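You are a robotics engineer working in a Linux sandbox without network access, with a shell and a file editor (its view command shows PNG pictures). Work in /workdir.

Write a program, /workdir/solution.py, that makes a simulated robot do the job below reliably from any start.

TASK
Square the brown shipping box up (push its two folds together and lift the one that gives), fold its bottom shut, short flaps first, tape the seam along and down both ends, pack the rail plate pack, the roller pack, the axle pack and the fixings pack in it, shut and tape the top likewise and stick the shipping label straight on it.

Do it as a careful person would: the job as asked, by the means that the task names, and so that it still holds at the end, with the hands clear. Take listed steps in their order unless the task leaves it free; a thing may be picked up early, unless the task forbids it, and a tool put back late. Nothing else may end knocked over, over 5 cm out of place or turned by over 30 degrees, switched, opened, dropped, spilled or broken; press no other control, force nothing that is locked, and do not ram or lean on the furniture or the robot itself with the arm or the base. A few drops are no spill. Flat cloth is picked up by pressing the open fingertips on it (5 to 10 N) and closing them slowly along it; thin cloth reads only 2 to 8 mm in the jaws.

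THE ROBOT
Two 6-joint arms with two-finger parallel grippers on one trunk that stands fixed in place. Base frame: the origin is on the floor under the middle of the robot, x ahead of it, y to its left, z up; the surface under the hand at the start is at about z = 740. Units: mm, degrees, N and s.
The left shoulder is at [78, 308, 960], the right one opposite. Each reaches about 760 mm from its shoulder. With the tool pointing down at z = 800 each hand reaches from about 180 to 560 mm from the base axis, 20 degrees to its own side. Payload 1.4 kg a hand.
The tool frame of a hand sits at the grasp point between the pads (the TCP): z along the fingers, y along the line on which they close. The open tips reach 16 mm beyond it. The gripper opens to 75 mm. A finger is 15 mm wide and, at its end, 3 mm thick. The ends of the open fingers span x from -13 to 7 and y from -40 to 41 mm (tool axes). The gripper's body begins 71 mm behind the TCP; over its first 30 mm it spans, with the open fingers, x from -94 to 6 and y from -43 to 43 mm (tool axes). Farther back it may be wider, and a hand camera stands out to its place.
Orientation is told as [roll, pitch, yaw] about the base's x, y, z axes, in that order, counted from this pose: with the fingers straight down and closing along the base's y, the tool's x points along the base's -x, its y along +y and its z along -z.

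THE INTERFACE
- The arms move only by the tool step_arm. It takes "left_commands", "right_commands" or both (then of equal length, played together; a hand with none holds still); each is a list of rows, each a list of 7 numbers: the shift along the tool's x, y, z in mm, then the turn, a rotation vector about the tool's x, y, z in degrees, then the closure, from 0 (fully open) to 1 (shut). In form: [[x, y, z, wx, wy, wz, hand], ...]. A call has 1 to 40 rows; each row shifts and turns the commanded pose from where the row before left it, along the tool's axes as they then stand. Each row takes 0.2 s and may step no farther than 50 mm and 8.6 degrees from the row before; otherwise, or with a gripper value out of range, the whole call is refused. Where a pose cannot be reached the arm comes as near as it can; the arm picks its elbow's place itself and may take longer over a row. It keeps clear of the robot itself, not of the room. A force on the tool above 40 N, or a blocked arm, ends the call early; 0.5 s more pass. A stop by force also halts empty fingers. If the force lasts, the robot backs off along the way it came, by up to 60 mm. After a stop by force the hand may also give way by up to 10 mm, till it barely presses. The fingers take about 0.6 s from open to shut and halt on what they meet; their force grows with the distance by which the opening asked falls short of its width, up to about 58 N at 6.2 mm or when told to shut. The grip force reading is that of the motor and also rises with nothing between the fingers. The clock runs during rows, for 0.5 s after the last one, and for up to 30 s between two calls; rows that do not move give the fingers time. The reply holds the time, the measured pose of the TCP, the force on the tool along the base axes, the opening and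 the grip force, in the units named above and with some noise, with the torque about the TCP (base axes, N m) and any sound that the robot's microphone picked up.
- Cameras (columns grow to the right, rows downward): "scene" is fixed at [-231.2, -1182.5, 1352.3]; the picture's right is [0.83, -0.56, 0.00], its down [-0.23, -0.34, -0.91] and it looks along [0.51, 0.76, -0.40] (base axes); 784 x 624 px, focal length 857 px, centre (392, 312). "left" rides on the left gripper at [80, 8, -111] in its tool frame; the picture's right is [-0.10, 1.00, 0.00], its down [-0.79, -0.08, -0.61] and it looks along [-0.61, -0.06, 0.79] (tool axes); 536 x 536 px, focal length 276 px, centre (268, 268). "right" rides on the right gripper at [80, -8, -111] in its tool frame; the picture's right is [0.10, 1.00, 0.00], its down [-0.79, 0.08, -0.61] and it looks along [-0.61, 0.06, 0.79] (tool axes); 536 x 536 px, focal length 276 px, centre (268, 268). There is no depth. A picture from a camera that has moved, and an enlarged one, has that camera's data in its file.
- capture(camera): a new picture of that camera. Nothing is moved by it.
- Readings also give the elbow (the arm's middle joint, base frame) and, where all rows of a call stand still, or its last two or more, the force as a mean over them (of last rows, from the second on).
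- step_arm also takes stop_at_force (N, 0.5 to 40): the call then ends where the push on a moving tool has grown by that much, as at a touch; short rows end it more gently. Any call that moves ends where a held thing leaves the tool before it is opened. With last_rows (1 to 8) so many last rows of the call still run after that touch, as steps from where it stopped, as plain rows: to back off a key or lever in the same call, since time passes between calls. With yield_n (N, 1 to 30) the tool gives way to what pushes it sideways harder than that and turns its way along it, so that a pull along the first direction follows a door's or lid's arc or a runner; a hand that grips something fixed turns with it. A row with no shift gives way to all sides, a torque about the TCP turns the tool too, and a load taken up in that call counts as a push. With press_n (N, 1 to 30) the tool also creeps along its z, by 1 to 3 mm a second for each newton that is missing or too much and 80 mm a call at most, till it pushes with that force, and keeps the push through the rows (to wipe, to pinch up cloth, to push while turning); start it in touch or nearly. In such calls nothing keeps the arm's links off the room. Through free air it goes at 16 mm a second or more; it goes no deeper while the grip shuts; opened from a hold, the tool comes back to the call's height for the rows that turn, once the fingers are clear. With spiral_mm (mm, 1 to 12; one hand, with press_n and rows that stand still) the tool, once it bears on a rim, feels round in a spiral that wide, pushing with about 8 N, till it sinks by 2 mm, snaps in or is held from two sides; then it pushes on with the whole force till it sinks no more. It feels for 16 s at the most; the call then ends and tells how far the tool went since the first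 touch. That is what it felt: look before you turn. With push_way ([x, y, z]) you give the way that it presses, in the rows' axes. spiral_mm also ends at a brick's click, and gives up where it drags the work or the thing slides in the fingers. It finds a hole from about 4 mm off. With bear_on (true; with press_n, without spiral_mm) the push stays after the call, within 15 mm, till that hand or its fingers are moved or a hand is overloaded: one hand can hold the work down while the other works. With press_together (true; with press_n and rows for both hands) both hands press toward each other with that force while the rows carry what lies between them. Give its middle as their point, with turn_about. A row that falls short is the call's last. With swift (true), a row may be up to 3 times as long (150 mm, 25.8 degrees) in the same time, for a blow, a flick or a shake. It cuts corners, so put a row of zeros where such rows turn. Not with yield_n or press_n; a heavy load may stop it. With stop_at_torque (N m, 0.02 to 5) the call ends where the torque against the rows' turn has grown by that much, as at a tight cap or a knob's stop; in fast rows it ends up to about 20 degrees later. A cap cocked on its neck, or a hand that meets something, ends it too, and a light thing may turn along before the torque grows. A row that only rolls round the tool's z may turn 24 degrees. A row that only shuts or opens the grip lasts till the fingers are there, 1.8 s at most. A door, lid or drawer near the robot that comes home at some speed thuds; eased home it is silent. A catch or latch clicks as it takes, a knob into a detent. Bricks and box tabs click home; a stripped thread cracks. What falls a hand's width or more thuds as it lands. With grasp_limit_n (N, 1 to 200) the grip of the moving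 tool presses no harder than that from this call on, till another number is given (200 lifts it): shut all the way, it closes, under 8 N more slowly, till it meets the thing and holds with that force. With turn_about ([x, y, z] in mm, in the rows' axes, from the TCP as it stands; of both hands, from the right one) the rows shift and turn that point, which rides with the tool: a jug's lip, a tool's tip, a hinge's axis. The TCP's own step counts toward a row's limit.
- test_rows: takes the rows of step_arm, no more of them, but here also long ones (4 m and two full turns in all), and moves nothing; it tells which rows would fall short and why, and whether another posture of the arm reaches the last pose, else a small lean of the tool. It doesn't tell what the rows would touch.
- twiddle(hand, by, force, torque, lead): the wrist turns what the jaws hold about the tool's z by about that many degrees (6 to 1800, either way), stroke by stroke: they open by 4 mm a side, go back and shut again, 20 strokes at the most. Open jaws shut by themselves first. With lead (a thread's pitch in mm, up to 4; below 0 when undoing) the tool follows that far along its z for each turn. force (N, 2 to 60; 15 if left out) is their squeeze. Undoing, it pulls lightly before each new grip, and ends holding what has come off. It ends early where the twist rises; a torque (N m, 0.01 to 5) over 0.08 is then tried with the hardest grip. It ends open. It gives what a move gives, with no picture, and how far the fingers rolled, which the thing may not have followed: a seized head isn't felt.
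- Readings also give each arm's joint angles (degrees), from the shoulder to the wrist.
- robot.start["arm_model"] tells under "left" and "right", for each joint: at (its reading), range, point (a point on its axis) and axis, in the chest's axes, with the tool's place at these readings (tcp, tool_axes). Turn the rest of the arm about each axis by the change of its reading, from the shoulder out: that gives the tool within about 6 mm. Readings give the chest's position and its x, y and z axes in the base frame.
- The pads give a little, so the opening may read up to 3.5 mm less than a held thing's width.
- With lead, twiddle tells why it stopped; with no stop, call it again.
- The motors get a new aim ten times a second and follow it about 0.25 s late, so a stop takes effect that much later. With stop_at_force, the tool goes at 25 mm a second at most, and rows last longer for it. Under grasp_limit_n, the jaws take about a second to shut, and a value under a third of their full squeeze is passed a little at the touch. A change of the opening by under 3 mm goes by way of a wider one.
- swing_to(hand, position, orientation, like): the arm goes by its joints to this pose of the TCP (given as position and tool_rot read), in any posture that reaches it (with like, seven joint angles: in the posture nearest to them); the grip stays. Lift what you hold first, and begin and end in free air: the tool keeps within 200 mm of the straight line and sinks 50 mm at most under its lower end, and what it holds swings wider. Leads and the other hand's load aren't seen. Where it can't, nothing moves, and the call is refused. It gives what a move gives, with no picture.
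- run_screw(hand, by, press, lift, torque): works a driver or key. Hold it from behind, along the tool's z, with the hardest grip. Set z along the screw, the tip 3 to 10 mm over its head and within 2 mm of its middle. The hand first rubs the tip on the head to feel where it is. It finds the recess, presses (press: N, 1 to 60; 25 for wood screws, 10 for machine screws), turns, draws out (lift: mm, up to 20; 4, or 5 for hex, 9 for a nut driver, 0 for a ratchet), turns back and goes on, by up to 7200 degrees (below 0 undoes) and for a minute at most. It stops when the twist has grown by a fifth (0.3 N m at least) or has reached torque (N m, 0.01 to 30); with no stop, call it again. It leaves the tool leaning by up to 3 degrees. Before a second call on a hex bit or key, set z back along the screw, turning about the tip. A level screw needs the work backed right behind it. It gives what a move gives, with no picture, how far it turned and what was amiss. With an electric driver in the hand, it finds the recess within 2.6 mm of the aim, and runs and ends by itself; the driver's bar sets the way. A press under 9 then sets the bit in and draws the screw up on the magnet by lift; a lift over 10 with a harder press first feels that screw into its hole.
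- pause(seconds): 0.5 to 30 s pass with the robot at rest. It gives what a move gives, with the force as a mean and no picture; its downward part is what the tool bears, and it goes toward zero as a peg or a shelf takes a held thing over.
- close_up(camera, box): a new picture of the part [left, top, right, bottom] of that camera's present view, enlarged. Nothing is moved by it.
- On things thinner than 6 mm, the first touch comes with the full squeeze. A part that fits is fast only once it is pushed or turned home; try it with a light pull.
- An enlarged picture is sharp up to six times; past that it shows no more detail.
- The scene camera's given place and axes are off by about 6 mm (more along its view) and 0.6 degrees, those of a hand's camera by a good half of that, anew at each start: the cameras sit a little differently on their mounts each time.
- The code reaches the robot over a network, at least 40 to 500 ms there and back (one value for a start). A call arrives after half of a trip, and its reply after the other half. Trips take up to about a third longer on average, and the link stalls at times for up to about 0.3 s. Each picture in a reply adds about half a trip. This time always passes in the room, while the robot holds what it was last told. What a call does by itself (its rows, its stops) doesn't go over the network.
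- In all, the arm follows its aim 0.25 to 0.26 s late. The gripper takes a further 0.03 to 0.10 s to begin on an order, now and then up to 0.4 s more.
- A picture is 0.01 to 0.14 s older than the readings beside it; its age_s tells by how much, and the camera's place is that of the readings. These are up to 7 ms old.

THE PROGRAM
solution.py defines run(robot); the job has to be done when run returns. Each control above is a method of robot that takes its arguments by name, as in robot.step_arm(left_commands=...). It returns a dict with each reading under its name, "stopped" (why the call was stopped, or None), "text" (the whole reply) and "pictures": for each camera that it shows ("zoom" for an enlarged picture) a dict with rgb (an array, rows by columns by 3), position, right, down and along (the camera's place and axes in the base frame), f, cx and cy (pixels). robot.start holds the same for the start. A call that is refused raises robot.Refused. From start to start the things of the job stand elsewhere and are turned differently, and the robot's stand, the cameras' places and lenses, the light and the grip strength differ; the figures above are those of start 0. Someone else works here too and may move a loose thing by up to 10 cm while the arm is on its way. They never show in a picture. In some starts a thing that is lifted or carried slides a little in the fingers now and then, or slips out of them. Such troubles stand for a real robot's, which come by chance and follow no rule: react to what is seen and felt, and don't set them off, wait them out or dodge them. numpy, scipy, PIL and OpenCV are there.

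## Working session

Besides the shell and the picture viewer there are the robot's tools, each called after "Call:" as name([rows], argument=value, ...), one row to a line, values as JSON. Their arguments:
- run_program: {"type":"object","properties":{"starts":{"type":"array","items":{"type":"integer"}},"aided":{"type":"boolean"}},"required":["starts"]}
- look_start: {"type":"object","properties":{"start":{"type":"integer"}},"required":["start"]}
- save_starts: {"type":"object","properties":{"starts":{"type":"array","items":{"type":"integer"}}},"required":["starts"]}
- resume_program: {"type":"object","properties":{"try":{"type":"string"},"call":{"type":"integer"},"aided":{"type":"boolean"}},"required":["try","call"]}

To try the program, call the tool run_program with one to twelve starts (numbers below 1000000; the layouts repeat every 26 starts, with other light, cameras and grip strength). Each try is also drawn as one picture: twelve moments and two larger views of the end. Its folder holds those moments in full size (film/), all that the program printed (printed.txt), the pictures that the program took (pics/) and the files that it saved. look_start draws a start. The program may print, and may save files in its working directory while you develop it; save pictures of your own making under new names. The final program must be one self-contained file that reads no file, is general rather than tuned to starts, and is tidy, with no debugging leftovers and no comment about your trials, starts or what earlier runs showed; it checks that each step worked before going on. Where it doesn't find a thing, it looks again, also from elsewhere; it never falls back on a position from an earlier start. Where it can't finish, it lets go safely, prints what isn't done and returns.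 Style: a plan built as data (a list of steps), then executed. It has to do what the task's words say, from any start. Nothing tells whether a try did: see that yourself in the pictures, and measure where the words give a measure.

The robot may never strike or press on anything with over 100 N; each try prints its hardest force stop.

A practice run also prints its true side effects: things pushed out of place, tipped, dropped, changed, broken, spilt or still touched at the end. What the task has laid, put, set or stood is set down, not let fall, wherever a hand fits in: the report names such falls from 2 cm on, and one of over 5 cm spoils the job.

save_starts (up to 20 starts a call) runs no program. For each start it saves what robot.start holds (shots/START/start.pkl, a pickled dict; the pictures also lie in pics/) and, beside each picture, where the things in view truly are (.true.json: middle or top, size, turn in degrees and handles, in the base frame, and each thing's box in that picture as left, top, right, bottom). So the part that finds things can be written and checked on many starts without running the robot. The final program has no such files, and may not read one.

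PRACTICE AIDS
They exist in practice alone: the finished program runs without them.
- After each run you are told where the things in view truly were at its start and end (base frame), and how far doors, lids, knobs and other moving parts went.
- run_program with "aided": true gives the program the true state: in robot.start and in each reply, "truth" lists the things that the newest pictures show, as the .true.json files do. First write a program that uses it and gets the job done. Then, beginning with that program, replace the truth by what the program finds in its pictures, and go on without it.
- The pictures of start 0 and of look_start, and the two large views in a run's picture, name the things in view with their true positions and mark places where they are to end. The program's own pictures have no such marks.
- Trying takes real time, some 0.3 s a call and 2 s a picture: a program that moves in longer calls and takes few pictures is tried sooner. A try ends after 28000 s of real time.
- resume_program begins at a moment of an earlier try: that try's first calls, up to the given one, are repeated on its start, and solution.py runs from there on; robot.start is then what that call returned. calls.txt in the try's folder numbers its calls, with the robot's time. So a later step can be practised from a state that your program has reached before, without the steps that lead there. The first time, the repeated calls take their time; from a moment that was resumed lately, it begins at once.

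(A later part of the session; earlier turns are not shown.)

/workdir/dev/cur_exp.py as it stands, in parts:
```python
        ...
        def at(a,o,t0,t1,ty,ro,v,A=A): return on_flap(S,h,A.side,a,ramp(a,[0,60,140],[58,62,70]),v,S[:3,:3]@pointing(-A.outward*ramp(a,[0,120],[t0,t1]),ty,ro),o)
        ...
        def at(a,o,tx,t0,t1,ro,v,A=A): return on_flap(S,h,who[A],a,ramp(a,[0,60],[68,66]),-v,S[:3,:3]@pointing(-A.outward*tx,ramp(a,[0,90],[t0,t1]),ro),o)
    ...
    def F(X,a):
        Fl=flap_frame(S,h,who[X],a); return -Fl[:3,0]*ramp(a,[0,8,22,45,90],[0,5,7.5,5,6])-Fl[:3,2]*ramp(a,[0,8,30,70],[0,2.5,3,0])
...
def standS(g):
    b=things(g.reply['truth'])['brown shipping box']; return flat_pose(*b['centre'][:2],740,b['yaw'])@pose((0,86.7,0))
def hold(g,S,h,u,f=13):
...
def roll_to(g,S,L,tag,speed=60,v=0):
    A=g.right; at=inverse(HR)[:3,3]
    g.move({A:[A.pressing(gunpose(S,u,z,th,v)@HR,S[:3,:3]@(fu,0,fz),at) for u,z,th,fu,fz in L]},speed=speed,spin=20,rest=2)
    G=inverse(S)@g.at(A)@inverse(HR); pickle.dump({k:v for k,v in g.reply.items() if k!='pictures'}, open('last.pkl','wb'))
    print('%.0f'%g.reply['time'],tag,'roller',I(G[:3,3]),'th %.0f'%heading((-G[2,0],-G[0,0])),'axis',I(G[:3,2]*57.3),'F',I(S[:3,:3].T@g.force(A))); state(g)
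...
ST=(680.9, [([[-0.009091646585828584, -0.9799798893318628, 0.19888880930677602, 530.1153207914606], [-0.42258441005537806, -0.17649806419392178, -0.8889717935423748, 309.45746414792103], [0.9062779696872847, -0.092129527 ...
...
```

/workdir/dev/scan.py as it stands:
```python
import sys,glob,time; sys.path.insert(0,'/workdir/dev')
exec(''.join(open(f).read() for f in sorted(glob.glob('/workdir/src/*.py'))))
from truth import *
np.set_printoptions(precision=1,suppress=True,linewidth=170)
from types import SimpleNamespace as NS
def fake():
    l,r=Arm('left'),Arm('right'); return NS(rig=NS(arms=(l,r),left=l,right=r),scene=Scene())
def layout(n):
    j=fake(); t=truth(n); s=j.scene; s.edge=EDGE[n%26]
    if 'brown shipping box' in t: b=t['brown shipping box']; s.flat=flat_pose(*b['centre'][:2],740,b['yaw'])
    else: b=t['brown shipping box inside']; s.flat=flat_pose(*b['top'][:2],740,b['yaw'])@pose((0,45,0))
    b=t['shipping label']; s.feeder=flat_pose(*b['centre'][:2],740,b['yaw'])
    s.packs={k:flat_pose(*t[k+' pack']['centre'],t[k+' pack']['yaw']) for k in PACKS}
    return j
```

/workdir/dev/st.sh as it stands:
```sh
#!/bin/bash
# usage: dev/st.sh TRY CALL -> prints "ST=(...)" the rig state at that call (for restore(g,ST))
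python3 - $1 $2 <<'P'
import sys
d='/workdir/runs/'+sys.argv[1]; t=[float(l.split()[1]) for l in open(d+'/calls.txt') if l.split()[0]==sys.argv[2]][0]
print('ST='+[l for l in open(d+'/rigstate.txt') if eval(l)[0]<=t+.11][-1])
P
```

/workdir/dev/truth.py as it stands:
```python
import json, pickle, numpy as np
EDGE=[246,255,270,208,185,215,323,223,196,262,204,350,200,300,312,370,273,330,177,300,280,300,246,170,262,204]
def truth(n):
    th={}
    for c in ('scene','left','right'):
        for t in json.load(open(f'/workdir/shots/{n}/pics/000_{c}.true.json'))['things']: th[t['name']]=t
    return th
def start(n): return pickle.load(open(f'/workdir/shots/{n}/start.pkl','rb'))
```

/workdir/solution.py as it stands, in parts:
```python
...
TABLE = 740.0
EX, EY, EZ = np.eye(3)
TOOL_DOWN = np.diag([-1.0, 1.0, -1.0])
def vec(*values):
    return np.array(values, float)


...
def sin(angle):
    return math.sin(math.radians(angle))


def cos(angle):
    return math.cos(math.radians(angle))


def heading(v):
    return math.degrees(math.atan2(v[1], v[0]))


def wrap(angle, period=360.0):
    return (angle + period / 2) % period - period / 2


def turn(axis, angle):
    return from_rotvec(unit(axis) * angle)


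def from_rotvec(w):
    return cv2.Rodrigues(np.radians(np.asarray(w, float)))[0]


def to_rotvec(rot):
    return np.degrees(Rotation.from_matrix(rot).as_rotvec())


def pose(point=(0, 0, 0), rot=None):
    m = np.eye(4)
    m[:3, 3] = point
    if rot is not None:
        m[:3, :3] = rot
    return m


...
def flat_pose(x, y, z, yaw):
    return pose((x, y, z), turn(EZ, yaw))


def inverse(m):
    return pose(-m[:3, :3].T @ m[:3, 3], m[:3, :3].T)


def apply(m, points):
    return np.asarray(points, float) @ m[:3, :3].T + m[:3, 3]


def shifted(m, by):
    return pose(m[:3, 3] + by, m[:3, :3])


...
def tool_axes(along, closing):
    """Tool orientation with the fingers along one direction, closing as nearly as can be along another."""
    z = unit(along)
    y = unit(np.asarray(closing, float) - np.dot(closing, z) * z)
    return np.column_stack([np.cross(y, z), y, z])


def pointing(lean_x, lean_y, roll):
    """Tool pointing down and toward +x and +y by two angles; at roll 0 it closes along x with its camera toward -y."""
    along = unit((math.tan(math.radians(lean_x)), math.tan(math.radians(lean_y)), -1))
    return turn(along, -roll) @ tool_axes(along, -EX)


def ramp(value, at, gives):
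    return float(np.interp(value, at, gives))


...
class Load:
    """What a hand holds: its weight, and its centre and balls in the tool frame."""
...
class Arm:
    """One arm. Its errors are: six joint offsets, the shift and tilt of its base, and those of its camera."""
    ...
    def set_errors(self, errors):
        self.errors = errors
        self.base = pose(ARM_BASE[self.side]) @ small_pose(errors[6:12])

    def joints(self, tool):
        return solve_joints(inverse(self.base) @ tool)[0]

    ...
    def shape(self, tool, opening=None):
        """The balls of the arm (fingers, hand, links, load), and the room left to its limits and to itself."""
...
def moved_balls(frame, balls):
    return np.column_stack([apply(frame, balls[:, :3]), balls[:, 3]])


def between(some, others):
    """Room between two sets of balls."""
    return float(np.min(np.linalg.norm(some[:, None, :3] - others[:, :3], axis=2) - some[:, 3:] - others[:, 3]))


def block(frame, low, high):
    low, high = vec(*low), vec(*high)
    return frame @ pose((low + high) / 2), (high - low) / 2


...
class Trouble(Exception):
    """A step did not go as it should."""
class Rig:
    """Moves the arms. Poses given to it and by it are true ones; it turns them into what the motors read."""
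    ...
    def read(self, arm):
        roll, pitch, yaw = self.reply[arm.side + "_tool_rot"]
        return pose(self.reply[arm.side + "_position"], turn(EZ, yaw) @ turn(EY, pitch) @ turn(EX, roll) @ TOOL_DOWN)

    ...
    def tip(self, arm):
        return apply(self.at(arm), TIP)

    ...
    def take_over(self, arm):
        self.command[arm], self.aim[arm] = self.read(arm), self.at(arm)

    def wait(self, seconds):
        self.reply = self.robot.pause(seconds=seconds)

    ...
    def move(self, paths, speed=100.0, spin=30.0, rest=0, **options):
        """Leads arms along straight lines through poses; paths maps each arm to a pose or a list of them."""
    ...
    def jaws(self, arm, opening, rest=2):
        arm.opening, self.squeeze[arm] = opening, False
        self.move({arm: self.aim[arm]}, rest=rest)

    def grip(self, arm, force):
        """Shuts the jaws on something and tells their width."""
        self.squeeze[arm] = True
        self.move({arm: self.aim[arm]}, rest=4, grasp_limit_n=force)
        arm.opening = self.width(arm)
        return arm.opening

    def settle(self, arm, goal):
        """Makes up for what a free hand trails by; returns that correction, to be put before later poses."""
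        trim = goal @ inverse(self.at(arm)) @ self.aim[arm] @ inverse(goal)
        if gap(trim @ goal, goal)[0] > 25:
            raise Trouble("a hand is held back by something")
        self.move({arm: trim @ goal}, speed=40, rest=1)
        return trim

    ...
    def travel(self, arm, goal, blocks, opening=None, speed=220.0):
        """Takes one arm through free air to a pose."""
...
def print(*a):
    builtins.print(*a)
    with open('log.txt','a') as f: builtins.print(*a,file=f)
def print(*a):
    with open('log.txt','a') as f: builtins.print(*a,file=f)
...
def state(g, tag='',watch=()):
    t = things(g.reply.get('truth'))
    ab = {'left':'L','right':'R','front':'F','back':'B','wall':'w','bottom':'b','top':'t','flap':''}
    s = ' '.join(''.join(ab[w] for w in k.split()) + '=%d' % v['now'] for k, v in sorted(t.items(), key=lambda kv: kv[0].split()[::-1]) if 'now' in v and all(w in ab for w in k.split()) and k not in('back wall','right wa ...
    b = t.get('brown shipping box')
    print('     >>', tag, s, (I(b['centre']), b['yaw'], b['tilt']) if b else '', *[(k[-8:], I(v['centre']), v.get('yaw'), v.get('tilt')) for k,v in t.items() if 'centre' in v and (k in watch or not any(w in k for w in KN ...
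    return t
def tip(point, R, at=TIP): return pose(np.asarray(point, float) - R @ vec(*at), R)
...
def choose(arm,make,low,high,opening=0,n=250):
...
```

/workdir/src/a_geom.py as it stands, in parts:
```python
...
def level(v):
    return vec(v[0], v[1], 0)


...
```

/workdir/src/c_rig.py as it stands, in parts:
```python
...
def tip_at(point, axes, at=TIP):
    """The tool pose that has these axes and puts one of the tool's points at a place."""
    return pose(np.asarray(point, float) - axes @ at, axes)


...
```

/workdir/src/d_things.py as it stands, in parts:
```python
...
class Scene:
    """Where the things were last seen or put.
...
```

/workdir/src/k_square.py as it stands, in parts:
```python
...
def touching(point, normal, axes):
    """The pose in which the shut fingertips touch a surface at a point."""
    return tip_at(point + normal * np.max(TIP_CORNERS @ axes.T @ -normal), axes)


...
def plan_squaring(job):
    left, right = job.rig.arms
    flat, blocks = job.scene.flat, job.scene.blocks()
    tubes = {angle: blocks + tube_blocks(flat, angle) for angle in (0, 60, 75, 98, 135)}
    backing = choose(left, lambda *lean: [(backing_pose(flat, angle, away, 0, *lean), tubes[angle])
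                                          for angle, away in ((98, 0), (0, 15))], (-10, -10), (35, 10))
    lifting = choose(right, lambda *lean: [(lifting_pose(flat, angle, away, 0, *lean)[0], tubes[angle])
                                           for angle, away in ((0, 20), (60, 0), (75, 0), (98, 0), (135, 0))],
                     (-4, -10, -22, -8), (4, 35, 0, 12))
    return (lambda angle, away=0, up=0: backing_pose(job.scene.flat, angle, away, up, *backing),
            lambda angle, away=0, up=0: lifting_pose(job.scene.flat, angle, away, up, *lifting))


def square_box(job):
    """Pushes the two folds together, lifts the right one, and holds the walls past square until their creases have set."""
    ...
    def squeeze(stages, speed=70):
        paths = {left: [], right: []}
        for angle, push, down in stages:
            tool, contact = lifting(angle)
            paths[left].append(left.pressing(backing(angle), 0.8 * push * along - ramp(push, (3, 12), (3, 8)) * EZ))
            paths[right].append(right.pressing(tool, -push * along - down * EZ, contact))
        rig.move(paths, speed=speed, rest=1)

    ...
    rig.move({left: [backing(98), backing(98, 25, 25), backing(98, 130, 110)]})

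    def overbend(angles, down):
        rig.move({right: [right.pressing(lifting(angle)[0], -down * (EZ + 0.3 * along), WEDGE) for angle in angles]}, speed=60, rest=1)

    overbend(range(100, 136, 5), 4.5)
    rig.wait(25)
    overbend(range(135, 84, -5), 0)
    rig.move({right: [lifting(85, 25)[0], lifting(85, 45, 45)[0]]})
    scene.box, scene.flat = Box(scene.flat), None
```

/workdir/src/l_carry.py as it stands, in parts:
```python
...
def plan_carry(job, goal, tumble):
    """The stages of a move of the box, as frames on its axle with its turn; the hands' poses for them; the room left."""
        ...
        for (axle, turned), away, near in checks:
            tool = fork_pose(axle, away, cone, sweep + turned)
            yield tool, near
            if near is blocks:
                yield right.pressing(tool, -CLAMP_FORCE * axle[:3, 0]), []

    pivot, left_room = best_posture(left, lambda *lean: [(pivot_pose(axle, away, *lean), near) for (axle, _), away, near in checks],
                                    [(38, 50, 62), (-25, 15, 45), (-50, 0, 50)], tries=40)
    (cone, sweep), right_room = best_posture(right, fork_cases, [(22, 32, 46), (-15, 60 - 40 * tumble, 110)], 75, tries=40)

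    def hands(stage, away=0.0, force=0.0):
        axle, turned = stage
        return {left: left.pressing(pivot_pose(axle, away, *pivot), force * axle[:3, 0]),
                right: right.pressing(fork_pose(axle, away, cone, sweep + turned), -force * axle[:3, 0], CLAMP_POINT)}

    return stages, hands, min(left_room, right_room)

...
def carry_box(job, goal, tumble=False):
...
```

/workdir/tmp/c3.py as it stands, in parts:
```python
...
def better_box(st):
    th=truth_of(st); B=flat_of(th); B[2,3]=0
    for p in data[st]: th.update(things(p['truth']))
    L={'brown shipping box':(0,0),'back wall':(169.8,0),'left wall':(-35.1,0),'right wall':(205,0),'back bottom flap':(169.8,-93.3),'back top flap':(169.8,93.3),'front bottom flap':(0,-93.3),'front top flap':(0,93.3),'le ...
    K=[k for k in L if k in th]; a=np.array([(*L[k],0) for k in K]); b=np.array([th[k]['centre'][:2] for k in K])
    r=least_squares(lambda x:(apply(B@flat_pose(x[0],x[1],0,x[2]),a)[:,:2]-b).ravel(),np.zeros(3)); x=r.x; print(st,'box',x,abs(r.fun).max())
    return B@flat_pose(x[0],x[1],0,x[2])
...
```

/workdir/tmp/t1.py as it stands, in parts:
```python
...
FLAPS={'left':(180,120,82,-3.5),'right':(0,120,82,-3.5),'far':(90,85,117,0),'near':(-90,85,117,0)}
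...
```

```bash
cd /workdir; cat > src/m_flaps.py <<'E'
# ---------------------------------------------------------------- folding the flaps

FINGER_EDGES = [(vec(x, 3 * side, 16), vec(slope_x, slope_y * side, -1))
                for x, slope_x, slope_y in ((7, 0, 0.32), (-8, -0.6, 0.2)) for side in (1, -1)]
SHORT_REST, LONG_REST = 90.0, 53.0  # where creased flaps spring back to


def divider(box, at=0.0, above=0.0):
    """An imagined wall across the top of the box that keeps two hands apart."""
    return block(box.frame, (at - 3, -200, box.top + above), (at + 3, 200, box.top + 200))


def short_flap_pose(box, arm, angle, away, early, late, lean_y, roll, aside):
    flap = box.flap(arm.side, angle)
    axes = box.frame[:3, :3] @ pointing(-arm.outward * ramp(angle, (0, 120), (early, late)), lean_y, roll * arm.outward)
    return touching(apply(flap, (CARD + away, aside, ramp(angle, (0, 60, 140), (58, 62, 70)))), flap[:3, 0], axes)


def fold_short_flaps(job):
    """Bends both short flaps deep into the box, against each other, so that they come to rest level."""
    rig, box = job.rig, job.scene.box
    blocks, postures = job.scene.blocks("box") + [divider(box)], {}
    for arm in rig.arms:
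        checks = [(angle, away, blocks + box.blocks(**{arm.side: angle})) for angle, away in ((140, 0), (90, 0), (0, 0), (0, 35))]
        postures[arm] = choose(arm, lambda *posture: [(short_flap_pose(box, arm, angle, away, *posture), near) for angle, away, near in checks],
                               [(30, 40, 55), (18, 26, 36), (-8, 5, 20), (45, 85, 100), (-25, 0, 25)])
        rig.travel(arm, short_flap_pose(box, arm, 0, 35, *postures[arm]), job.scene.blocks(), 0)

    def bend(stages):
        rig.move({arm: [arm.pressing(short_flap_pose(box, arm, angle, away, *postures[arm]), -force * box.flap(arm.side, angle)[:3, 0])
                        for angle, away, force in stages] for arm in rig.arms}, rest=1)

    bend([(angle, 0, ramp(angle, (0, 40, 90, 110), (0, 2.4, 2.4, 3.5))) for angle in range(0, 141, 10)])
    bend([(140, 0, 6)])
    rig.wait(12)
    bend([(120, 0, 0), (100, 0, 0), (80, 0, 0), (60, 0, 0), (40, 40, 0)])
    box.upper.update(left=SHORT_REST, right=SHORT_REST)


def long_flap_pose(box, arm, name, angle, away, along, *posture, depth=20.0):
    """The pose in which the side of the fingers bears on a long flap's edge, and the way in which they push it."""
    early, late = np.reshape(posture, (2, 3))
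    lean_x, lean_y, roll = early + ramp(angle, (15, 90), (0, 1)) * (late - early * (1, 1, 0))
    axes = box.frame[:3, :3] @ pointing(-arm.outward * lean_x, lean_y, roll)
    wall, flap = box.flap(name, 0)[:3, :3], box.flap(name, angle)
    slope = max(angle, *(heading((wall.T @ axes @ way)[::-2] * (1, -1)) for _, way in FINGER_EDGES))
    normal = wall @ vec(cos(slope), 0, sin(slope))
    corner = min((corner for corner, _ in FINGER_EDGES), key=lambda corner: normal @ axes @ corner)
    edge = apply(flap, (CARD, 0, FLAP)) + along * box.frame[:3, 0]
    return tip_at(edge + wall @ vec(sin(slope), 0, -cos(slope)) * depth + away * normal, axes, corner), -normal


def plan_long_flap(job, arm, name, along, *others):
    box, blocks = job.scene.box, job.scene.blocks("box")
    checks = [(angle, away, depth, blocks + box.blocks(**{name: angle}) + [divider(box, -60 * arm.outward, 90)] * (angle > 80))
              for angle, away, depth in ((0, 0, 20), (90, 0, 20), (0, 25, 20), (15, 0, 36), (50, 0, 20))]

    def cases(*posture):
        for angle, away, depth, near in checks:
            tool, push = long_flap_pose(box, arm, name, angle, away, along, *posture, depth=depth)
            too_steep = max(0.0, -push[2] - sin(32)) if angle == 0 else 0.0
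            yield shifted(tool, -EZ * (200 * too_steep + 20 * (too_steep > 0))), near, *others

    posture = choose(arm, cases, [(-10, 25, 60), (-30, 10, 50), (-120, 0, 120), (0, 30, 55), (-10, 15, 45), (-50, 0, 50)], tries=250)
    return lambda angle, away=0: long_flap_pose(box, arm, name, angle, away, along, *posture)


def push_long_flap(job, arm, name, way, brace):
    """Folds a long flap with no more force than it takes; brace gives the other hand's pose for the force to be met."""
    rig, box = job.rig, job.scene.box
    other, force, angle = rig.other(arm), 3.5, 0.0
    rig.move({arm: way(0)[0], other: brace(np.zeros(3))}, speed=70, rest=1)
    frame, anchor = box.frame, rig.tip(other)
    for _ in range(24):
        push = way(min(angle + 6, 90))[1] * force
        rig.move({arm: arm.pressing(way(min(angle + 12, 92))[0], push), other: brace(-level(push))}, speed=70, rest=1)
        box.frame = shifted(frame, frame[:3, 1] * (frame[:3, 1] @ (rig.tip(other) - anchor)))
        out, _, up = apply(inverse(box.flap(name, 0)), rig.tip(arm))
        before, angle = angle, heading((up, -out)) + heading((math.hypot(out, up), 7))
        force = min(16.0, max(2.5, force + ramp(angle - before, (2, 10, 14, 22), (1.8, 0, 0, -1.8))))
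        if angle > 86:
            box.upper[name] = 90.0
            return
    raise Trouble("the %s flap does not fold" % name)


def fold_long_flaps(job):
    """The left hand folds the far flap while the right backs the box, then holds it down while the right folds the near one."""
    rig, scene, box = job.rig, job.scene, job.scene.box
    left, right = rig.arms
    blocks = scene.blocks()
    far = plan_long_flap(job, left, "far", -20)
    swept = np.vstack([left.shape(far(angle)[0], 0)[0] for angle in (0, 50, 90)])
    wall = box.flap("near", 0)

    def backing(away, *lean):
        return touching(apply(wall, (CARD + away, -20, -14)), wall[:3, 0], box.frame[:3, :3] @ pointing(*lean))

    lean = choose(right, lambda *lean: [(backing(away, *lean), blocks, swept) for away in (0, 30)], [(-50, -15, 10), (40, 52, 65), (-90, 0, 90)])
    box.upper["far"] = 90.0
    near = plan_long_flap(job, right, "near", 15, left.shape(far(90)[0], 0)[0])
    box.upper["far"] = 0.0
    rig.travel(right, backing(30, *lean), blocks, 0)
    rig.travel(left, far(0, 25)[0], blocks, 0)
    push_long_flap(job, left, "far", far, lambda force: right.pressing(backing(0, *lean), force))
    down = far(90)[0]
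    rig.move({left: left.pressing(down, -18 * EZ), right: [backing(25, *lean), near(0, 20)[0]]})
    push_long_flap(job, right, "near", near, lambda force: left.pressing(down, 0.8 * force - 18 * EZ))
    ways = {left: far, right: near}
    rig.move({arm: arm.pressing(way(90)[0], -9 * EZ) for arm, way in ways.items()})
    rig.wait(15)
    rig.move({arm: [way(70)[0], way(50)[0], way(45, 30)[0]] for arm, way in ways.items()})
    box.upper.update(far=LONG_REST, near=LONG_REST)


E
cat > src/n_tape.py <<'E'
# ---------------------------------------------------------------- taping
# Upright, the gun can be worked only with the hand's camera toward its nose; so that the hand can take it that way round,
# it is first turned on the table with the other grip.

TURNING_GRIP = pose((-200, 36, 0), tool_axes((sin(25), 0, -cos(25)), EY))
WORKING_GRIP = pose((-190, 36, 0), tool_axes((sin(10), 0, -cos(10)), -EY))
ROLLER, BLADE, TAPE_LEG = 12.0, vec(-11.5, 26), 58.0


def gun_load(grip):
    return Load(4.5, apply(inverse(grip), (-115, 45, 0)), moved_balls(inverse(grip), GUN_BALLS))


def turn_gun(job, goal):
    rig, scene, right = job.rig, job.scene, job.rig.right
    rig.travel(right, scene.gun @ TURNING_GRIP @ pose(-70 * EZ), scene.blocks(), 70)
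    rig.move({right: scene.gun @ TURNING_GRIP}, rest=1)
    rig.grip(right, 200)
    rig.move({right: goal @ TURNING_GRIP}, rest=2)
    rig.jaws(right, 70)
    rig.move({right: goal @ TURNING_GRIP @ pose(-80 * EZ)})
    scene.gun = goal


def ready_gun(job):
    job.scene.gun_home = job.scene.gun
    turn_gun(job, flat_pose(425, -535, TABLE + GUN_HEIGHT, 40) @ pose(-WORKING_GRIP[:3, 3]))


def take_gun(job):
    rig, scene, right = job.rig, job.scene, job.rig.right
    tool = scene.gun @ WORKING_GRIP
    rig.travel(right, tool @ pose(-90 * EZ), scene.blocks(), 70)
    rig.move({right: tool}, rest=1)
    rig.grip(right, 200)
    right.load = gun_load(WORKING_GRIP)
    rig.move({right: shifted(tool, 110 * EZ)}, rest=1)


def lay_gun_down(job):
    rig, scene, right = job.rig, job.scene, job.rig.right
    tool = scene.gun @ WORKING_GRIP
    rig.travel(right, shifted(tool, 90 * EZ), scene.blocks("gun"))
    rig.move({right: tool}, speed=60, rest=1)
    right.load = Load()
    rig.move({right: tool}, rest=1)
    rig.jaws(right, 70)
    rig.move({right: tool @ pose(-90 * EZ)})


class Stroke:
    """Leads the gun's roller along the seam's plane and keeps it straight."""

    def __init__(self, job, grip):
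        self.rig, self.box, self.grip, self.trim = job.rig, job.scene.box, grip, np.zeros(4)

    def tool(self, along, height, tilt):
        nose, blade = -EZ * cos(tilt) - EX * sin(tilt), EX * cos(tilt) - EZ * sin(tilt)
        axes = from_rotvec(self.trim[1:]) @ np.column_stack([nose, blade, np.cross(nose, blade)])
        return self.box.frame @ pose((along, self.trim[0], height), axes) @ self.grip

    def roll(self, *stages):
        """Each stage is a place along the box, a height, a tilt, and the force along the box and upward; tells where the roller is."""
        right, path = self.rig.right, []
        for along, height, tilt, push, lift in stages:
            path.append(right.pressing(self.tool(along, height, tilt), self.box.frame[:3, :3] @ (push, 0, lift), inverse(self.grip)[:3, 3]))
        self.rig.move({right: path}, speed=50, spin=20, rest=1)
        asked, got = (inverse(self.box.frame) @ tool @ inverse(self.grip) for tool in (self.tool(*stages[-1][:3]), self.rig.at(right)))
        askew = to_rotvec(from_rotvec(-self.trim[1:]) @ asked[:3, :3] @ got[:3, :3].T)
        self.trim = np.clip(self.trim + 0.6 * vec(-got[1, 3], *askew), -15, 15)
        return got[:3, 3]


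def hold_seam(job):
    """The open left fingers press both long flaps down."""
    rig, box, left = job.rig, job.scene.box, job.rig.left

    def over(height):
        return box.frame @ tip_at((-60, 0, box.top + height), pointing(28, 0, -90))

    rig.travel(left, over(75), job.scene.blocks("gun"), 70)
    trim = rig.settle(left, over(75))
    rig.move({left: trim @ over(42)})
    left.opening = 44
    rig.move({left: left.pressing(trim @ over(0), -15 * EZ)}, rest=2)


def tape_seam(job):
    """Rolls the tape up the right end wall, along the seam and down the left end wall, and cuts it there."""
    rig, scene, box = job.rig, job.scene, job.scene.box
    left, right = rig.arms
    stroke = Stroke(job, WORKING_GRIP)
    wall, top, low = END_WALL + ROLLER, box.top + ROLLER, box.top - TAPE_LEG

    def tilt(along):
        return ramp(-along, (-130, -15, 125), (10, 5, -54))

    def cutting(angle):
        return -END_WALL - max(ROLLER, BLADE @ (-sin(angle), cos(angle))), low, angle

    def pinning(height, along, across, *lean):
        return box.frame @ touching(vec(along, across, box.top + height), EZ, pointing(*lean))

    rest = [(along, top, tilt(along)) for along in (25, -20, -70, -120)] + [cutting(-54), cutting(-25), (-wall - 40, top + 20, -40)]
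    swept = np.vstack([right.shape(stroke.tool(*stage))[0] for stage in rest])
    blocks = scene.blocks("box", "gun") + box.blocks(far=90, near=90)
    pin = choose(left, lambda *pin: [(pinning(height, *pin), blocks, swept) for height in (0, 25)],
                 [(-90, -40, 40), (50, 68, 76), (0, 30, 50), (-48, -30, 0), (-120, -30, 120)], tries=200)
    hold_seam(job)
    rig.travel(right, stroke.tool(wall + 45, low + 10, 10), blocks)
    stroke.roll((wall + 15, low, 10, 0, 0))
    stroke.roll((wall + 10, low, 10, 0, 0))
    stroke.roll((wall, low, 10, -5, 0))
    for height in (-42, -17, -5, 1, 7, 13, 19):
        if stroke.roll((wall, top + height, 10, -5, 0))[2] > top - 5:
            break
    else:
        raise Trouble("the roller does not climb the box's edge")
    if stroke.roll((108, top, 10, 0, 0), (108, top, 10, 0, -7))[2] < top - 8:
        raise Trouble("the roller has missed the top of the box")
    for along in (85, 55, 25):
        stroke.roll((along, top, tilt(along), 0, -7))
    box.upper.update(far=90.0, near=90.0)
    rig.move({left: [rig.at(left), shifted(rig.at(left), 30 * EZ)]})
    rig.travel(left, pinning(25, *pin), blocks, 0)
    rig.move({left: [pinning(0, *pin), left.pressing(pinning(0, *pin), -12 * EZ)]}, speed=70)
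    for along in (-10, -45, -80, -112):
        stroke.roll((along, top, tilt(along), 0, -7))
    stroke.roll((-124, top, -54, 0, -5), (-130, top - 2, -54, 0, -2), (-wall - 2, top - 18, -54, 0, 0))
    rig.move({left: left.pressing(pinning(0, *pin), -12 * EZ - 2 * box.frame[:3, 0])})
    for height in (top - 22, top - 45, low):
        stroke.roll((-wall, height, -54, 5, 0))
    for angle in (-45, -38, -31, -24):
        stroke.roll((*cutting(angle), 5, 0))
    stroke.roll((*cutting(-24), 0, 0), (-wall - 40, low, -24, 0, 0))
    rig.move({right: stroke.tool(-wall - 40, top + 20, -40), left: [pinning(0, *pin), pinning(25, *pin)]})


E
cat > dev/lib2.py <<'E'
# ---- dev harness
import pickle, time, builtins, sys, base64, zlib
from types import SimpleNamespace as NS
np.set_printoptions(precision=1, suppress=True, linewidth=170)
MOCK='mock' in sys.argv[0] if sys.argv else False
def log(*a):
    with open('log.txt','a') as f: builtins.print(*a,file=f)
I=lambda v: ','.join('%d' % round(x) for x in v)
def things(t):
    if isinstance(t, dict): t = t.get('things', t)
    return {x['name'].replace('brown shipping box ', ''): x for x in t or []}
TRUE={}
def note_truth(r):
    t=things(r.get('truth'))
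    if t: TRUE.update(t); TRUE['fresh']=set(t)
def true_state():
    t=TRUE; g=lambda k: '%d'%t[k]['now'] if k in t.get('fresh',()) and 'now' in t[k] else '?'
    w=g('left wall') if g('left wall')!='?' else g('right wall')
    fl=lambda e: '/'.join(g('%s %s flap'%(k,e)) for k in ('left','right','back','front'))
    m=true_middle()
    return 'W%s b%s t%s '%(w,fl('bottom'),fl('top'))+(I([*m[0],m[1]]) if m else '')
def true_middle():
    t=TRUE; fr=t.get('fresh',())
    for a,b in (('left wall','right wall'),('brown shipping box','back wall'),('inside',None)):
        if a in fr and b in fr:
            yaw=t['brown shipping box']['yaw'] if 'brown shipping box' in fr else heading(np.subtract(t['right wall']['centre'],t['left wall']['centre']))
            return (np.add(t[a]['centre'],t[b]['centre'])/2,wrap(yaw+80,180)-80)
def snap(job,cam,box=None,tag=''):
    g=job.rig; r = g.robot.capture(camera=cam) if box is None else g.robot.close_up(camera=cam, box=[int(v) for v in box])
    d = dict(next(iter(r['pictures'].values()))); snap.n=getattr(snap,'n',0)+1; note_truth(r)
    d['truth'] = r.get('truth'); d['read'] = {k: v for k, v in g.reply.items() if k not in ('pictures', 'text', 'truth')}; d['cam'] = cam; d['tag'] = tag
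    pickle.dump(d, open(f'snap{snap.n:03d}.pkl', 'wb')); return d
def zoom(job, point, size, cam='scene', tag=''):
    g=job.rig
    if cam!='scene' or not hasattr(zoom,'sc'):
        p=next(iter(g.robot.capture(camera=cam)['pictures'].values()))
        if cam=='scene': zoom.sc=p
    else: p=zoom.sc
    H,W=p['rgb'].shape[:2]; c = np.array([p['right'], p['down'], p['along']]) @ (np.asarray(point) - p['position'])
    u, v = c[:2] / c[2] * p['f'] + [p['cx'], p['cy']]; h = size / 2 / c[2] * p['f']; w = h * W / H
    return snap(job,cam, [max(0,u - w), max(0,v - h), min(W,u + w), min(H,v + h)], tag)
CAL2={'left':vec(-1.02,0.56,0.16,1.48,2.05,1.00,12.88,0.03,4.05,0.36,-1.12,-0.00,0.18,-0.61,-6.71,-0.37,-0.28,-0.11),'right':vec(-0.51,-0.40,0.18,-7.46,0.53,1.04,-23.76,-0.66,4.20,0.08,-0.36,-0.00,-2.26,-0.47,2.15,0.12,-0.24,-0.02),}
VERBOSE=[True]; JOB=[None]; HOOKS=[]
def plain(o):
    if isinstance(o,np.ndarray): return ('np',o.tolist())
    if isinstance(o,(Box,Scene,Load)): return (type(o).__name__,plain(o.__dict__))
    if isinstance(o,dict): return {k:plain(v) for k,v in o.items()}
    if isinstance(o,(list,tuple)): return [plain(v) for v in o]
    return o.item() if isinstance(o,np.generic) else o
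def unplain(o):
    if isinstance(o,tuple):
        if o[0]=='np': return np.array(o[1])
        x=object.__new__(globals()[o[0]]); x.__dict__.update(unplain(o[1])); return x
    if isinstance(o,dict): return {k:unplain(v) for k,v in o.items()}
    return [unplain(v) for v in o] if isinstance(o,list) else o
def save_state(job):
    g=job.rig
    with open('rigstate.txt','a') as f: builtins.print(repr((g.reply['time'],plain([[g.command[A],g.aim[A],g.squeeze[A],A.opening,A.load,A.errors] for A in g.arms]),plain(job.scene))),file=f)
def restore(job,st):
    g=job.rig; job.scene.__dict__.update(unplain(st[2]).__dict__)
    for A,(c,a,s,o,l,e) in zip(g.arms,unplain(st[1])):
        g.command[A],g.aim[A],g.squeeze[A],A.opening,A.load=c,a,s,o,l; A.set_errors(e)
        if MOCK: g.robot.T[A.side]=g.command[A]
    if MOCK: g.reply=g.robot.report()
_move=Rig.move
def _logged(g,paths,*a,**k):
    f=sys._getframe(1); tag=f.f_code.co_name[:9]
    try: _move(g,paths,*a,**k)
    finally:
        note_truth(g.reply); job=JOB[0]
        if job:
            save_state(job)
            if VERBOSE[0] and tag not in ('travel',) and not MOCK:
                s=job.scene; F=s.box.frame if s.box is not None else s.flat if s.flat is not None else np.eye(4)
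                snd=[l for l in g.reply['text'].splitlines() if 'sound' in l.lower() or 'heard' in l.lower()]
                st=true_state(); same=st==getattr(_logged,'st',0); _logged.st=st
                log('%.0f'%g.reply['time'],tag,*['%s %s F%s'%(A.side[0].upper(),I(apply(inverse(F),g.tip(A) if A.load.weight<4.4 else (g.at(A)@inverse(WORKING_GRIP))[:3,3])),I(F[:3,:3].T@g.force(A))) for A in paths],'' if same else '| '+st,*snd)
            for h in HOOKS: h(job,tag)
Rig.move=_logged
_best=best_posture
def best_posture(arm,*a,**k):
    p,r=_best(arm,*a,**k)
    if VERBOSE[0]: log('  best',arm.side,round(r),I(p))
    return p,r
def true_box(job):
    if MOCK: return
    note_truth(job.rig.robot.capture(camera='scene')); m=true_middle(); job.scene.box.frame=flat_pose(*m[0][:2],740,m[1]); save_state(job)
def start_job(robot,st=None):
    g=Rig(robot); job=JOB[0]=NS(rig=g,scene=Scene()); note_truth(robot.start)
    if st: restore(job,st); return job
    for a in g.arms: a.set_errors(CAL2[a.side]); g.take_over(a)
    s=job.scene; s.edge=270; s.flat=flat_pose(428,-150,740,-75); s.feeder=flat_pose(655,160,740,-70); s.gun=flat_pose(512,-561,769,-10)@pose((139,-52,0))
    s.packs={k:flat_pose(*TRUE[k+' pack']['centre'],TRUE[k+' pack']['yaw']) for k in PACKS}
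    return job
def park(job,A): job.rig.travel(A,pose((330,-330*A.outward-60,980),turn(EY,-20)@TOOL_DOWN),job.scene.blocks())
def shift_pack(job,name,x,y,yaw):
    g=job.rig; A=g.left; P=job.scene.packs[name]; D=lambda P,z: pose((*P[:2,3],z),turn(EZ,wrap(heading(P[:3,0]),180))@TOOL_DOWN); Q=flat_pose(x,y,P[2,3],yaw)
    g.travel(A,D(P,830),job.scene.blocks(),75); g.move({A:D(P,763)}); g.grip(A,15); g.move({A:D(P,830)},rest=2); g.move({A:[D(Q,830),D(Q,764)]}); g.jaws(A,75); g.move({A:D(Q,840)}); job.scene.packs[name]=Q
E
cat > dev/mock.py <<'E'
import sys, pickle, json, os
sys.path.insert(0,'/workdir')
import solution as S, numpy as np
from scipy.spatial.transform import Rotation
_p=S.Arm.pressing
def pressing(a,tool,*x,**k):
    T=_p(a,tool,*x,**k); v=a.shape(T)[1]
    if v<0: pressing.bad.append((a.side,round(v),a.joints(T).round()))
    return tool
pressing.bad=[]; S.Arm.pressing=pressing; S.Arm.against_load=lambda a,t,g:t
_b=S.best_posture
def bp(*a,**k):
    S.Arm.pressing=_p
    try: return _b(*a,**k)
    finally: S.Arm.pressing=pressing
S.best_posture=bp
class Mock:
    class Refused(Exception): pass
    def __init__(s,n):
        s.start=pickle.load(open(f'/workdir/shots/{n}/start.pkl','rb'))
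        th={}
        for c in ('scene','left','right'):
            for t in json.load(open(f'/workdir/shots/{n}/pics/000_{c}.true.json'))['things']: th[t['name']]=t
        s.start['truth']=list(th.values()); s.r=dict(s.start); s.n=0
        s.r['text']=''; s.r['stopped']=None; s.T={}; s.A={k:S.Arm(k) for k in S.SIDES}
        for k in S.SIDES:
            r,p,y=s.r[k+'_tool_rot']; s.T[k]=S.pose(s.r[k+'_position'],S.turn(S.EZ,y)@S.turn(S.EY,p)@S.turn(S.EX,r)@S.TOOL_DOWN)
    def step_arm(s,left_commands=None,right_commands=None,**kw):
        s.n+=1; worst={}
        for i in range(len(left_commands or right_commands)):
            for k,rows in (('left',left_commands),('right',right_commands)):
                if rows: r=rows[i]; s.T[k]=s.T[k]@S.pose(r[:3],S.from_rotvec(r[3:6])); s.r[k+'_width']=75*(1-r[6])
            sh={k:s.A[k].shape(s.T[k],s.r[k+'_width']) for k in S.SIDES}
            for k,v in (('left',sh['left'][1]),('right',sh['right'][1]),('arms',S.between(sh['left'][0],sh['right'][0]))):
                if v<min(0,worst.get(k,(9,))[0]): worst[k]=(round(v),i,s.A[k].joints(s.T[k]).round() if k in s.A else '')
        if worst or pressing.bad: S.log('!! call',s.n,sys._getframe(3).f_code.co_name,worst,sorted(pressing.bad,key=lambda b:b[1])[:1]); pressing.bad.clear()
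        return s.report()
    def report(s):
        for k in S.SIDES:
            s.r[k+'_position']=list(s.T[k][:3,3]); s.r[k+'_tool_rot']=list(Rotation.from_matrix(s.T[k][:3,:3]@S.TOOL_DOWN).as_euler('xyz',degrees=True))
        return dict(s.r)
    def pause(s,**k): return dict(s.r)
    def capture(s,camera,**k): return dict(s.r,pictures={camera:s.start['pictures'][camera]})
    close_up=capture
os.makedirs('/tmp/mock',exist_ok=True); os.chdir('/tmp/mock'); open('log.txt','w').close(); open('rigstate.txt','w').close()
import warnings; warnings.simplefilter('ignore')
try: S.run(Mock(int(os.environ.get('S',2))))
except Exception:
    import traceback; print(''.join(l for l in traceback.format_exc().splitlines(True) if '^^' not in l)[-900:])
finally: print(''.join(l for l in open('log.txt') if '!!' in l or 'best' in l) or 'reach ok')
E
cat > dev/exp.sh <<'E'
#!/bin/bash
# usage: dev/exp.sh [TRY CALL] < experiment code   (defines ST when resuming)
cd /workdir; cat > dev/cur_exp.py; ( cat src/[a-y]_*.py dev/lib2.py; [ -n "$1" ] && dev/st.sh $1 $2; cat dev/cur_exp.py ) > solution.py; python3 dev/mock.py
E
python3 - <<'E'
p='/workdir/src/k_square.py'; s=open(p).read()
s=s.replace("(-10, -10), (35, 10))","[(-10, 10, 35), (-25, 0, 25)])").replace("(-4, -10, -22, -8), (4, 35, 0, 12))","[(-4, 0, 4), (-10, 12, 35), (-22, -8, 8), (-15, 0, 15)])")
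open(p,'w').write(s)
E
dev/exp.sh <<'E'
def run(robot):
    job=start_job(robot); VERBOSE[0]=False
    shift_pack(job,'rail plate',325,290,-90); shift_pack(job,'roller',500,300,0); VERBOSE[0]=True
    square_box(job); true_box(job); snap(job,'scene')
    carry_box(job,flat_pose(385,-60,740,-95),True); true_box(job)
    fold_short_flaps(job); true_box(job)
    carry_box(job,flat_pose(385,-150,740,-55)); true_box(job)
    fold_long_flaps(job); true_box(job); snap(job,'scene')
    if MOCK: park(job,job.rig.left); ready_gun(job); take_gun(job); tape_seam(job); lay_gun_down(job)
E
```

```text
Traceback (most recent call last):
  File "/workdir/dev/mock.py", line 47, in <module>
    try: S.run(Mock(int(os.environ.get('S',2))))
  File "/workdir/solution.py", line 1095, in run
    carry_box(job,flat_pose(385,-150,740,-55)); true_box(job)
  File "/workdir/solution.py", line 727, in carry_box
    raise Trouble("the arms have no room to move the box")
solution.Trouble: the arms have no room to move the box

  best left 14 16,25
  best right 7 0,12,-8,0
!! call 29 square_box {'right': (-6, 4, array([  -3.,   42.,   53.,   94.,    7., -110.]))} []
  best left 29 53,13,4
  best right 16 46,17
!! call 30 travel {'right': (-6, 8, array([  -3.,   42.,   53.,   94.,    7., -110.]))} []
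!! call 31 travel {'right': (-3, 0, array([  -4.,   43.,   55.,   91.,   10., -104.]))} []
  best left 24 50,29,2,88,-4
  best right 23 48,29,4,88,4
  best left 30 50,15,0
  best right -42 46,33
```

```bash
cd /workdir; sed -i 's/\[(22, 32, 46), (-15, 60 - 40 \* tumble, 110)\]/[(22, 32, 48 if tumble else 82), (-15, 60 - 40 * tumble, 110)]/' src/l_carry.py
cat > tmp/s3.py <<'E'
exec(open('/workdir/dev/scan.py').read())
SH=dict.fromkeys(FLAPS,90.); HALF=dict(left=90,right=90,near=0,far=0)
_b=best_posture; out=[]
def best_posture(*a,**k):
    p,r=_b(*a,**k); out.append((p,r)); return p,r
j=fake()
for yaw in (-65,-55):
  print('yaw',yaw)
  for x in (340,400,470):
    row=''
    for y in (-80,-150):
        F=flat_pose(x,y,740,yaw); o=[]
        for b in (Box(flat_pose(x,-40,740,-92),False,HALF),Box(flat_pose(x,-40,740,-92),False,HALF,SH)):
            j.scene.box=b; plan_carry(j,F,False); row+=' | L%3d R%3d %s'%(out[-2][1],out[-1][1],out[-1][0].round())
    print(x,row,flush=True)
E
time python3 tmp/s3.py
```

```text
yaw -65
340  | L 29 R 29 [36. 52.] | L 28 R 29 [37. 62.] | L 30 R 27 [65. 76.] | L 29 R 29 [41. 60.]
400  | L 30 R 29 [37. 42.] | L 30 R 29 [43. 60.] | L 30 R 28 [46. 42.] | L 30 R 29 [43. 41.]
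470  | L 30 R 28 [45. 43.] | L 30 R 28 [45. 44.] | L 30 R 28 [48. 29.] | L 30 R 28 [49. 34.]
yaw -55
340  | L 28 R 29 [43. 47.] | L 27 R 29 [40. 52.] | L 28 R 27 [70. 76.] | L 28 R 28 [56. 74.]
400  | L 30 R 28 [45. 34.] | L 29 R 28 [44. 41.] | L 30 R 28 [54. 33.] | L 29 R 28 [51. 35.]
470  | L 30 R 28 [53. 28.] | L 30 R 28 [54. 31.] | L 30 R 27 [58. 23.] | L 30 R 27 [60. 28.]
real	0m14.951s
user	0m15.057s
sys	0m0.048s
```

```bash
cd /workdir; python3 - <<'E'
p='/workdir/src/k_square.py'; s=open(p).read()
s=s.replace("((0, 20), (60, 0), (75, 0), (98, 0), (135, 0))","((0, 20), (60, 0), (85, 22), (98, 0), (135, 0))").replace("rig.move({right: [lifting(85, 25)[0], lifting(85, 45, 45)[0]]})","rig.move({right: lifting(85, 22)[0]})").replace("(-22, -8, 8)","(-22, -5, 15)")
open(p,'w').write(s)
E
cp dev/cur_exp.py tmp/e.py; dev/exp.sh < tmp/e.py
```

```text
choose
    numbers, room = best_posture(arm, cases, spans, opening, tries)
  File "/workdir/dev/mock.py", line 14, in bp
    try: return _b(*a,**k)
  File "/workdir/solution.py", line 1072, in best_posture
    p,r=_best(arm,*a,**k)
  File "/workdir/solution.py", line 324, in best_posture
    for numbers in [usual] + sorted(chance.uniform(low, high, (tries, len(low))), key=lambda seed: -merit(seed, -40))[:2]:
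  File "/workdir/solution.py", line 324, in <lambda>
    for numbers in [usual] + sorted(chance.uniform(low, high, (tries, len(low))), key=lambda seed: -merit(seed, -40))[:2]:
  File "/workdir/solution.py", line 321, in merit
    return min(30, posture_room(arm, cases(*numbers), opening, enough + oddness)) - oddness
  File "/workdir/solution.py", line 625, in <lambda>
    lifting = choose(right, lambda *lean: [(lifting_pose(flat, angle, away, 0, *lean)[0], tubes[angle])
KeyError: 85

  best left 14 16,25
```

```bash
cd /workdir; sed -i 's/for angle in (0, 60, 75, 98, 135)}/for angle in (0, 60, 85, 98, 135)}/' src/k_square.py; sed -i 's/\[-900:\]/[-400:]/' dev/mock.py; dev/exp.sh < tmp/e.py
```

```text
  best left 14 16,25
  best right 7 0,12,-5,0
  best left 29 53,13,4
  best right 16 47,15
  best left 24 50,29,2,88,-4
  best right 23 48,29,4,88,4
  best left 30 50,15,0
  best right 26 55,33
  best left 29 36,-2,-36,35,7,-13
  best right 27 -46,61,58
  best right 27 14,31,-78,27,37,35
  best left 29 -59,72,32,-42,11
```

```bash
cd /workdir; sed -i 's/(-25, 0, 25)\])/(-8, 0, 8)])/' src/k_square.py; dev/exp.sh < tmp/e.py | head -2
```

```text
  best left 9 0,8
  best right 7 0,12,-5,0
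```

Call:
run_program(starts=[2], aided=true)

```text
start 2: the program crashed; ended at 187 s after 55 calls; force stops 0; side effects: none; picture: runs/045_start2/film.png
truly, at the start (base frame, mm): brown shipping box middle [428.0, -150.0, 742.0], turned -75.0 degrees; rail plate pack middle [421.0, 72.0, 754.0], turned 174.0 degrees; brown shipping box inside top [385.0, -162.0, 828.0], turned -75.0 degrees; roller pack middle [397.0, 161.0, 755.0], turned 19.0 degrees; axle pack middle [502.0, 164.0, 751.0], turned 88.0 degrees; fixings pack middle [419.0, 299.0, 757.0], turned 63.0 degrees; shipping label middle [655.0, 160.0, 815.0], turned -70.0 degrees; brown shipping box left bottom flap middle [332.0, -140.0, 749.0], turned to 0.0 degrees (shut 90.0, open 0.0); brown shipping box front bottom flap middle [338.0, -175.0, 742.0], turned to 0.0 degrees (shut 90.0, open 0.0); brown shipping box left wall middle [419.0, -116.0, 749.0], turned to 2.0 degrees (shut 90.0, open 0.0); brown shipping box left top flap middle [506.0, -93.0, 749.0], turned to 0.0 degrees (shut 90.0, open 0.0); brown shipping box front top flap middle [519.0, -126.0, 742.0], turned to 0.0 degrees (shut 90.0, open 0.0); brown shipping box back bottom flap middle [382.0, -339.0, 752.0], turned to 0.0 degrees (shut 90.0, open 0.0); brown shipping box back wall middle [473.0, -314.0, 752.0], turned to 178.0 degrees (shut 90.0, open 0.0); brown shipping box right bottom flap middle [395.0, -372.0, 745.0], turned to -0.0 degrees (shut 90.0, open 0.0); brown shipping box right wall middle [482.0, -348.0, 745.0], turned to 2.0 degrees (shut 90.0, open 0.0)
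truly, at the end (base frame, mm): brown shipping box middle [396.0, 20.0, 742.0], turned -90.0 degrees; rail plate pack middle [318.0, 286.0, 754.0], turned 90.0 degrees; brown shipping box inside top [351.0, 20.0, 828.0], turned -90.0 degrees; roller pack middle [500.0, 298.0, 755.0], turned 1.0 degrees; axle pack middle [504.0, 175.0, 751.0], turned 90.0 degrees; fixings pack middle [419.0, 299.0, 757.0], turned 63.0 degrees; shipping label middle [655.0, 160.0, 815.0], turned -70.0 degrees; brown shipping box left bottom flap middle [306.0, 69.0, 790.0], turned to 0.0 degrees (shut 90.0, open 0.0); brown shipping box back bottom flap middle [301.0, -124.0, 835.0], turned to 0.0 degrees (shut 90.0, open 0.0); brown shipping box front bottom flap middle [302.0, 20.0, 742.0], turned to 0.4 degrees (shut 90.0, open 0.0); brown shipping box right top flap middle [484.0, -174.0, 787.0], turned to 0.7 degrees (shut 90.0, open 0.0); brown shipping box left wall middle [396.0, 68.0, 790.0], turned to 31.6 degrees (shut 90.0, open 0.0); brown shipping box back wall middle [395.0, -125.0, 835.0], turned to 148.4 degrees (shut 90.0, open 0.0); brown shipping box right wall middle [394.0, -174.0, 787.0], turned to 31.6 degrees (shut 90.0, open 0.0); brown shipping box back top flap middle [489.0, -125.0, 834.0], turned to 0.8 degrees (shut 90.0, open 0.0); brown shipping box right bottom flap middle [305.0, -173.0, 787.0], turned to 0.0 degrees (shut 90.0, open 0.0)
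truly, parts that move: brown shipping box left bottom flap turns from 90 (shut) to 0 (open) degrees: 0 at the start, 0 to 0 on the way, 0 at the end; brown shipping box front bottom flap turns from 90 (shut) to 0 (open) degrees: 0 at the start, 0 to 0.7 on the way, 0.4 at the end; brown shipping box left wall turns from 90 (shut) to 0 (open) degrees: 2 at the start, 2 to 119.1 on the way, 31.6 at the end; brown shipping box left top flap turns from 90 (shut) to 0 (open) degrees: 0 at the start, 0 to 1.2 on the way, 1.1 at the end; brown shipping box front top flap turns from 90 (shut) to 0 (open) degrees: 0 at the start, 0 to 0.5 on the way, 0.5 at the end; brown shipping box back bottom flap turns from 90 (shut) to 0 (open) degrees: 0 at the start, 0 to 0 on the way, 0 at the end; brown shipping box back wall turns from 90 (shut) to 0 (open) degrees: 178 at the start, 60.9 to 178 on the way, 148.4 at the end; brown shipping box right bottom flap turns from 90 (shut) to 0 (open) degrees: -0 at the start, -0 to -0 on the way, 0 at the end
Traceback (most recent call last):
  File "solution.py", line 1096, in run
    fold_long_flaps(job); true_box(job); snap(job,'scene')
    ~~~~~~~~~~~~~~~^^^^^
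  File "solution.py", line 840, in fold_long_flaps
    rig.travel(right, backing(30, *lean), blocks, 0)
    ~~~~~~~~~~^^^^^^^^^^^^^^^^^^^^^^^^^^^^^^^^^^^^^^
  File "solution.py", line 490, in travel
    raise Trouble("there is no free way for the %s arm" % arm.side)
<run_path>.Trouble: there is no free way for the right arm
```

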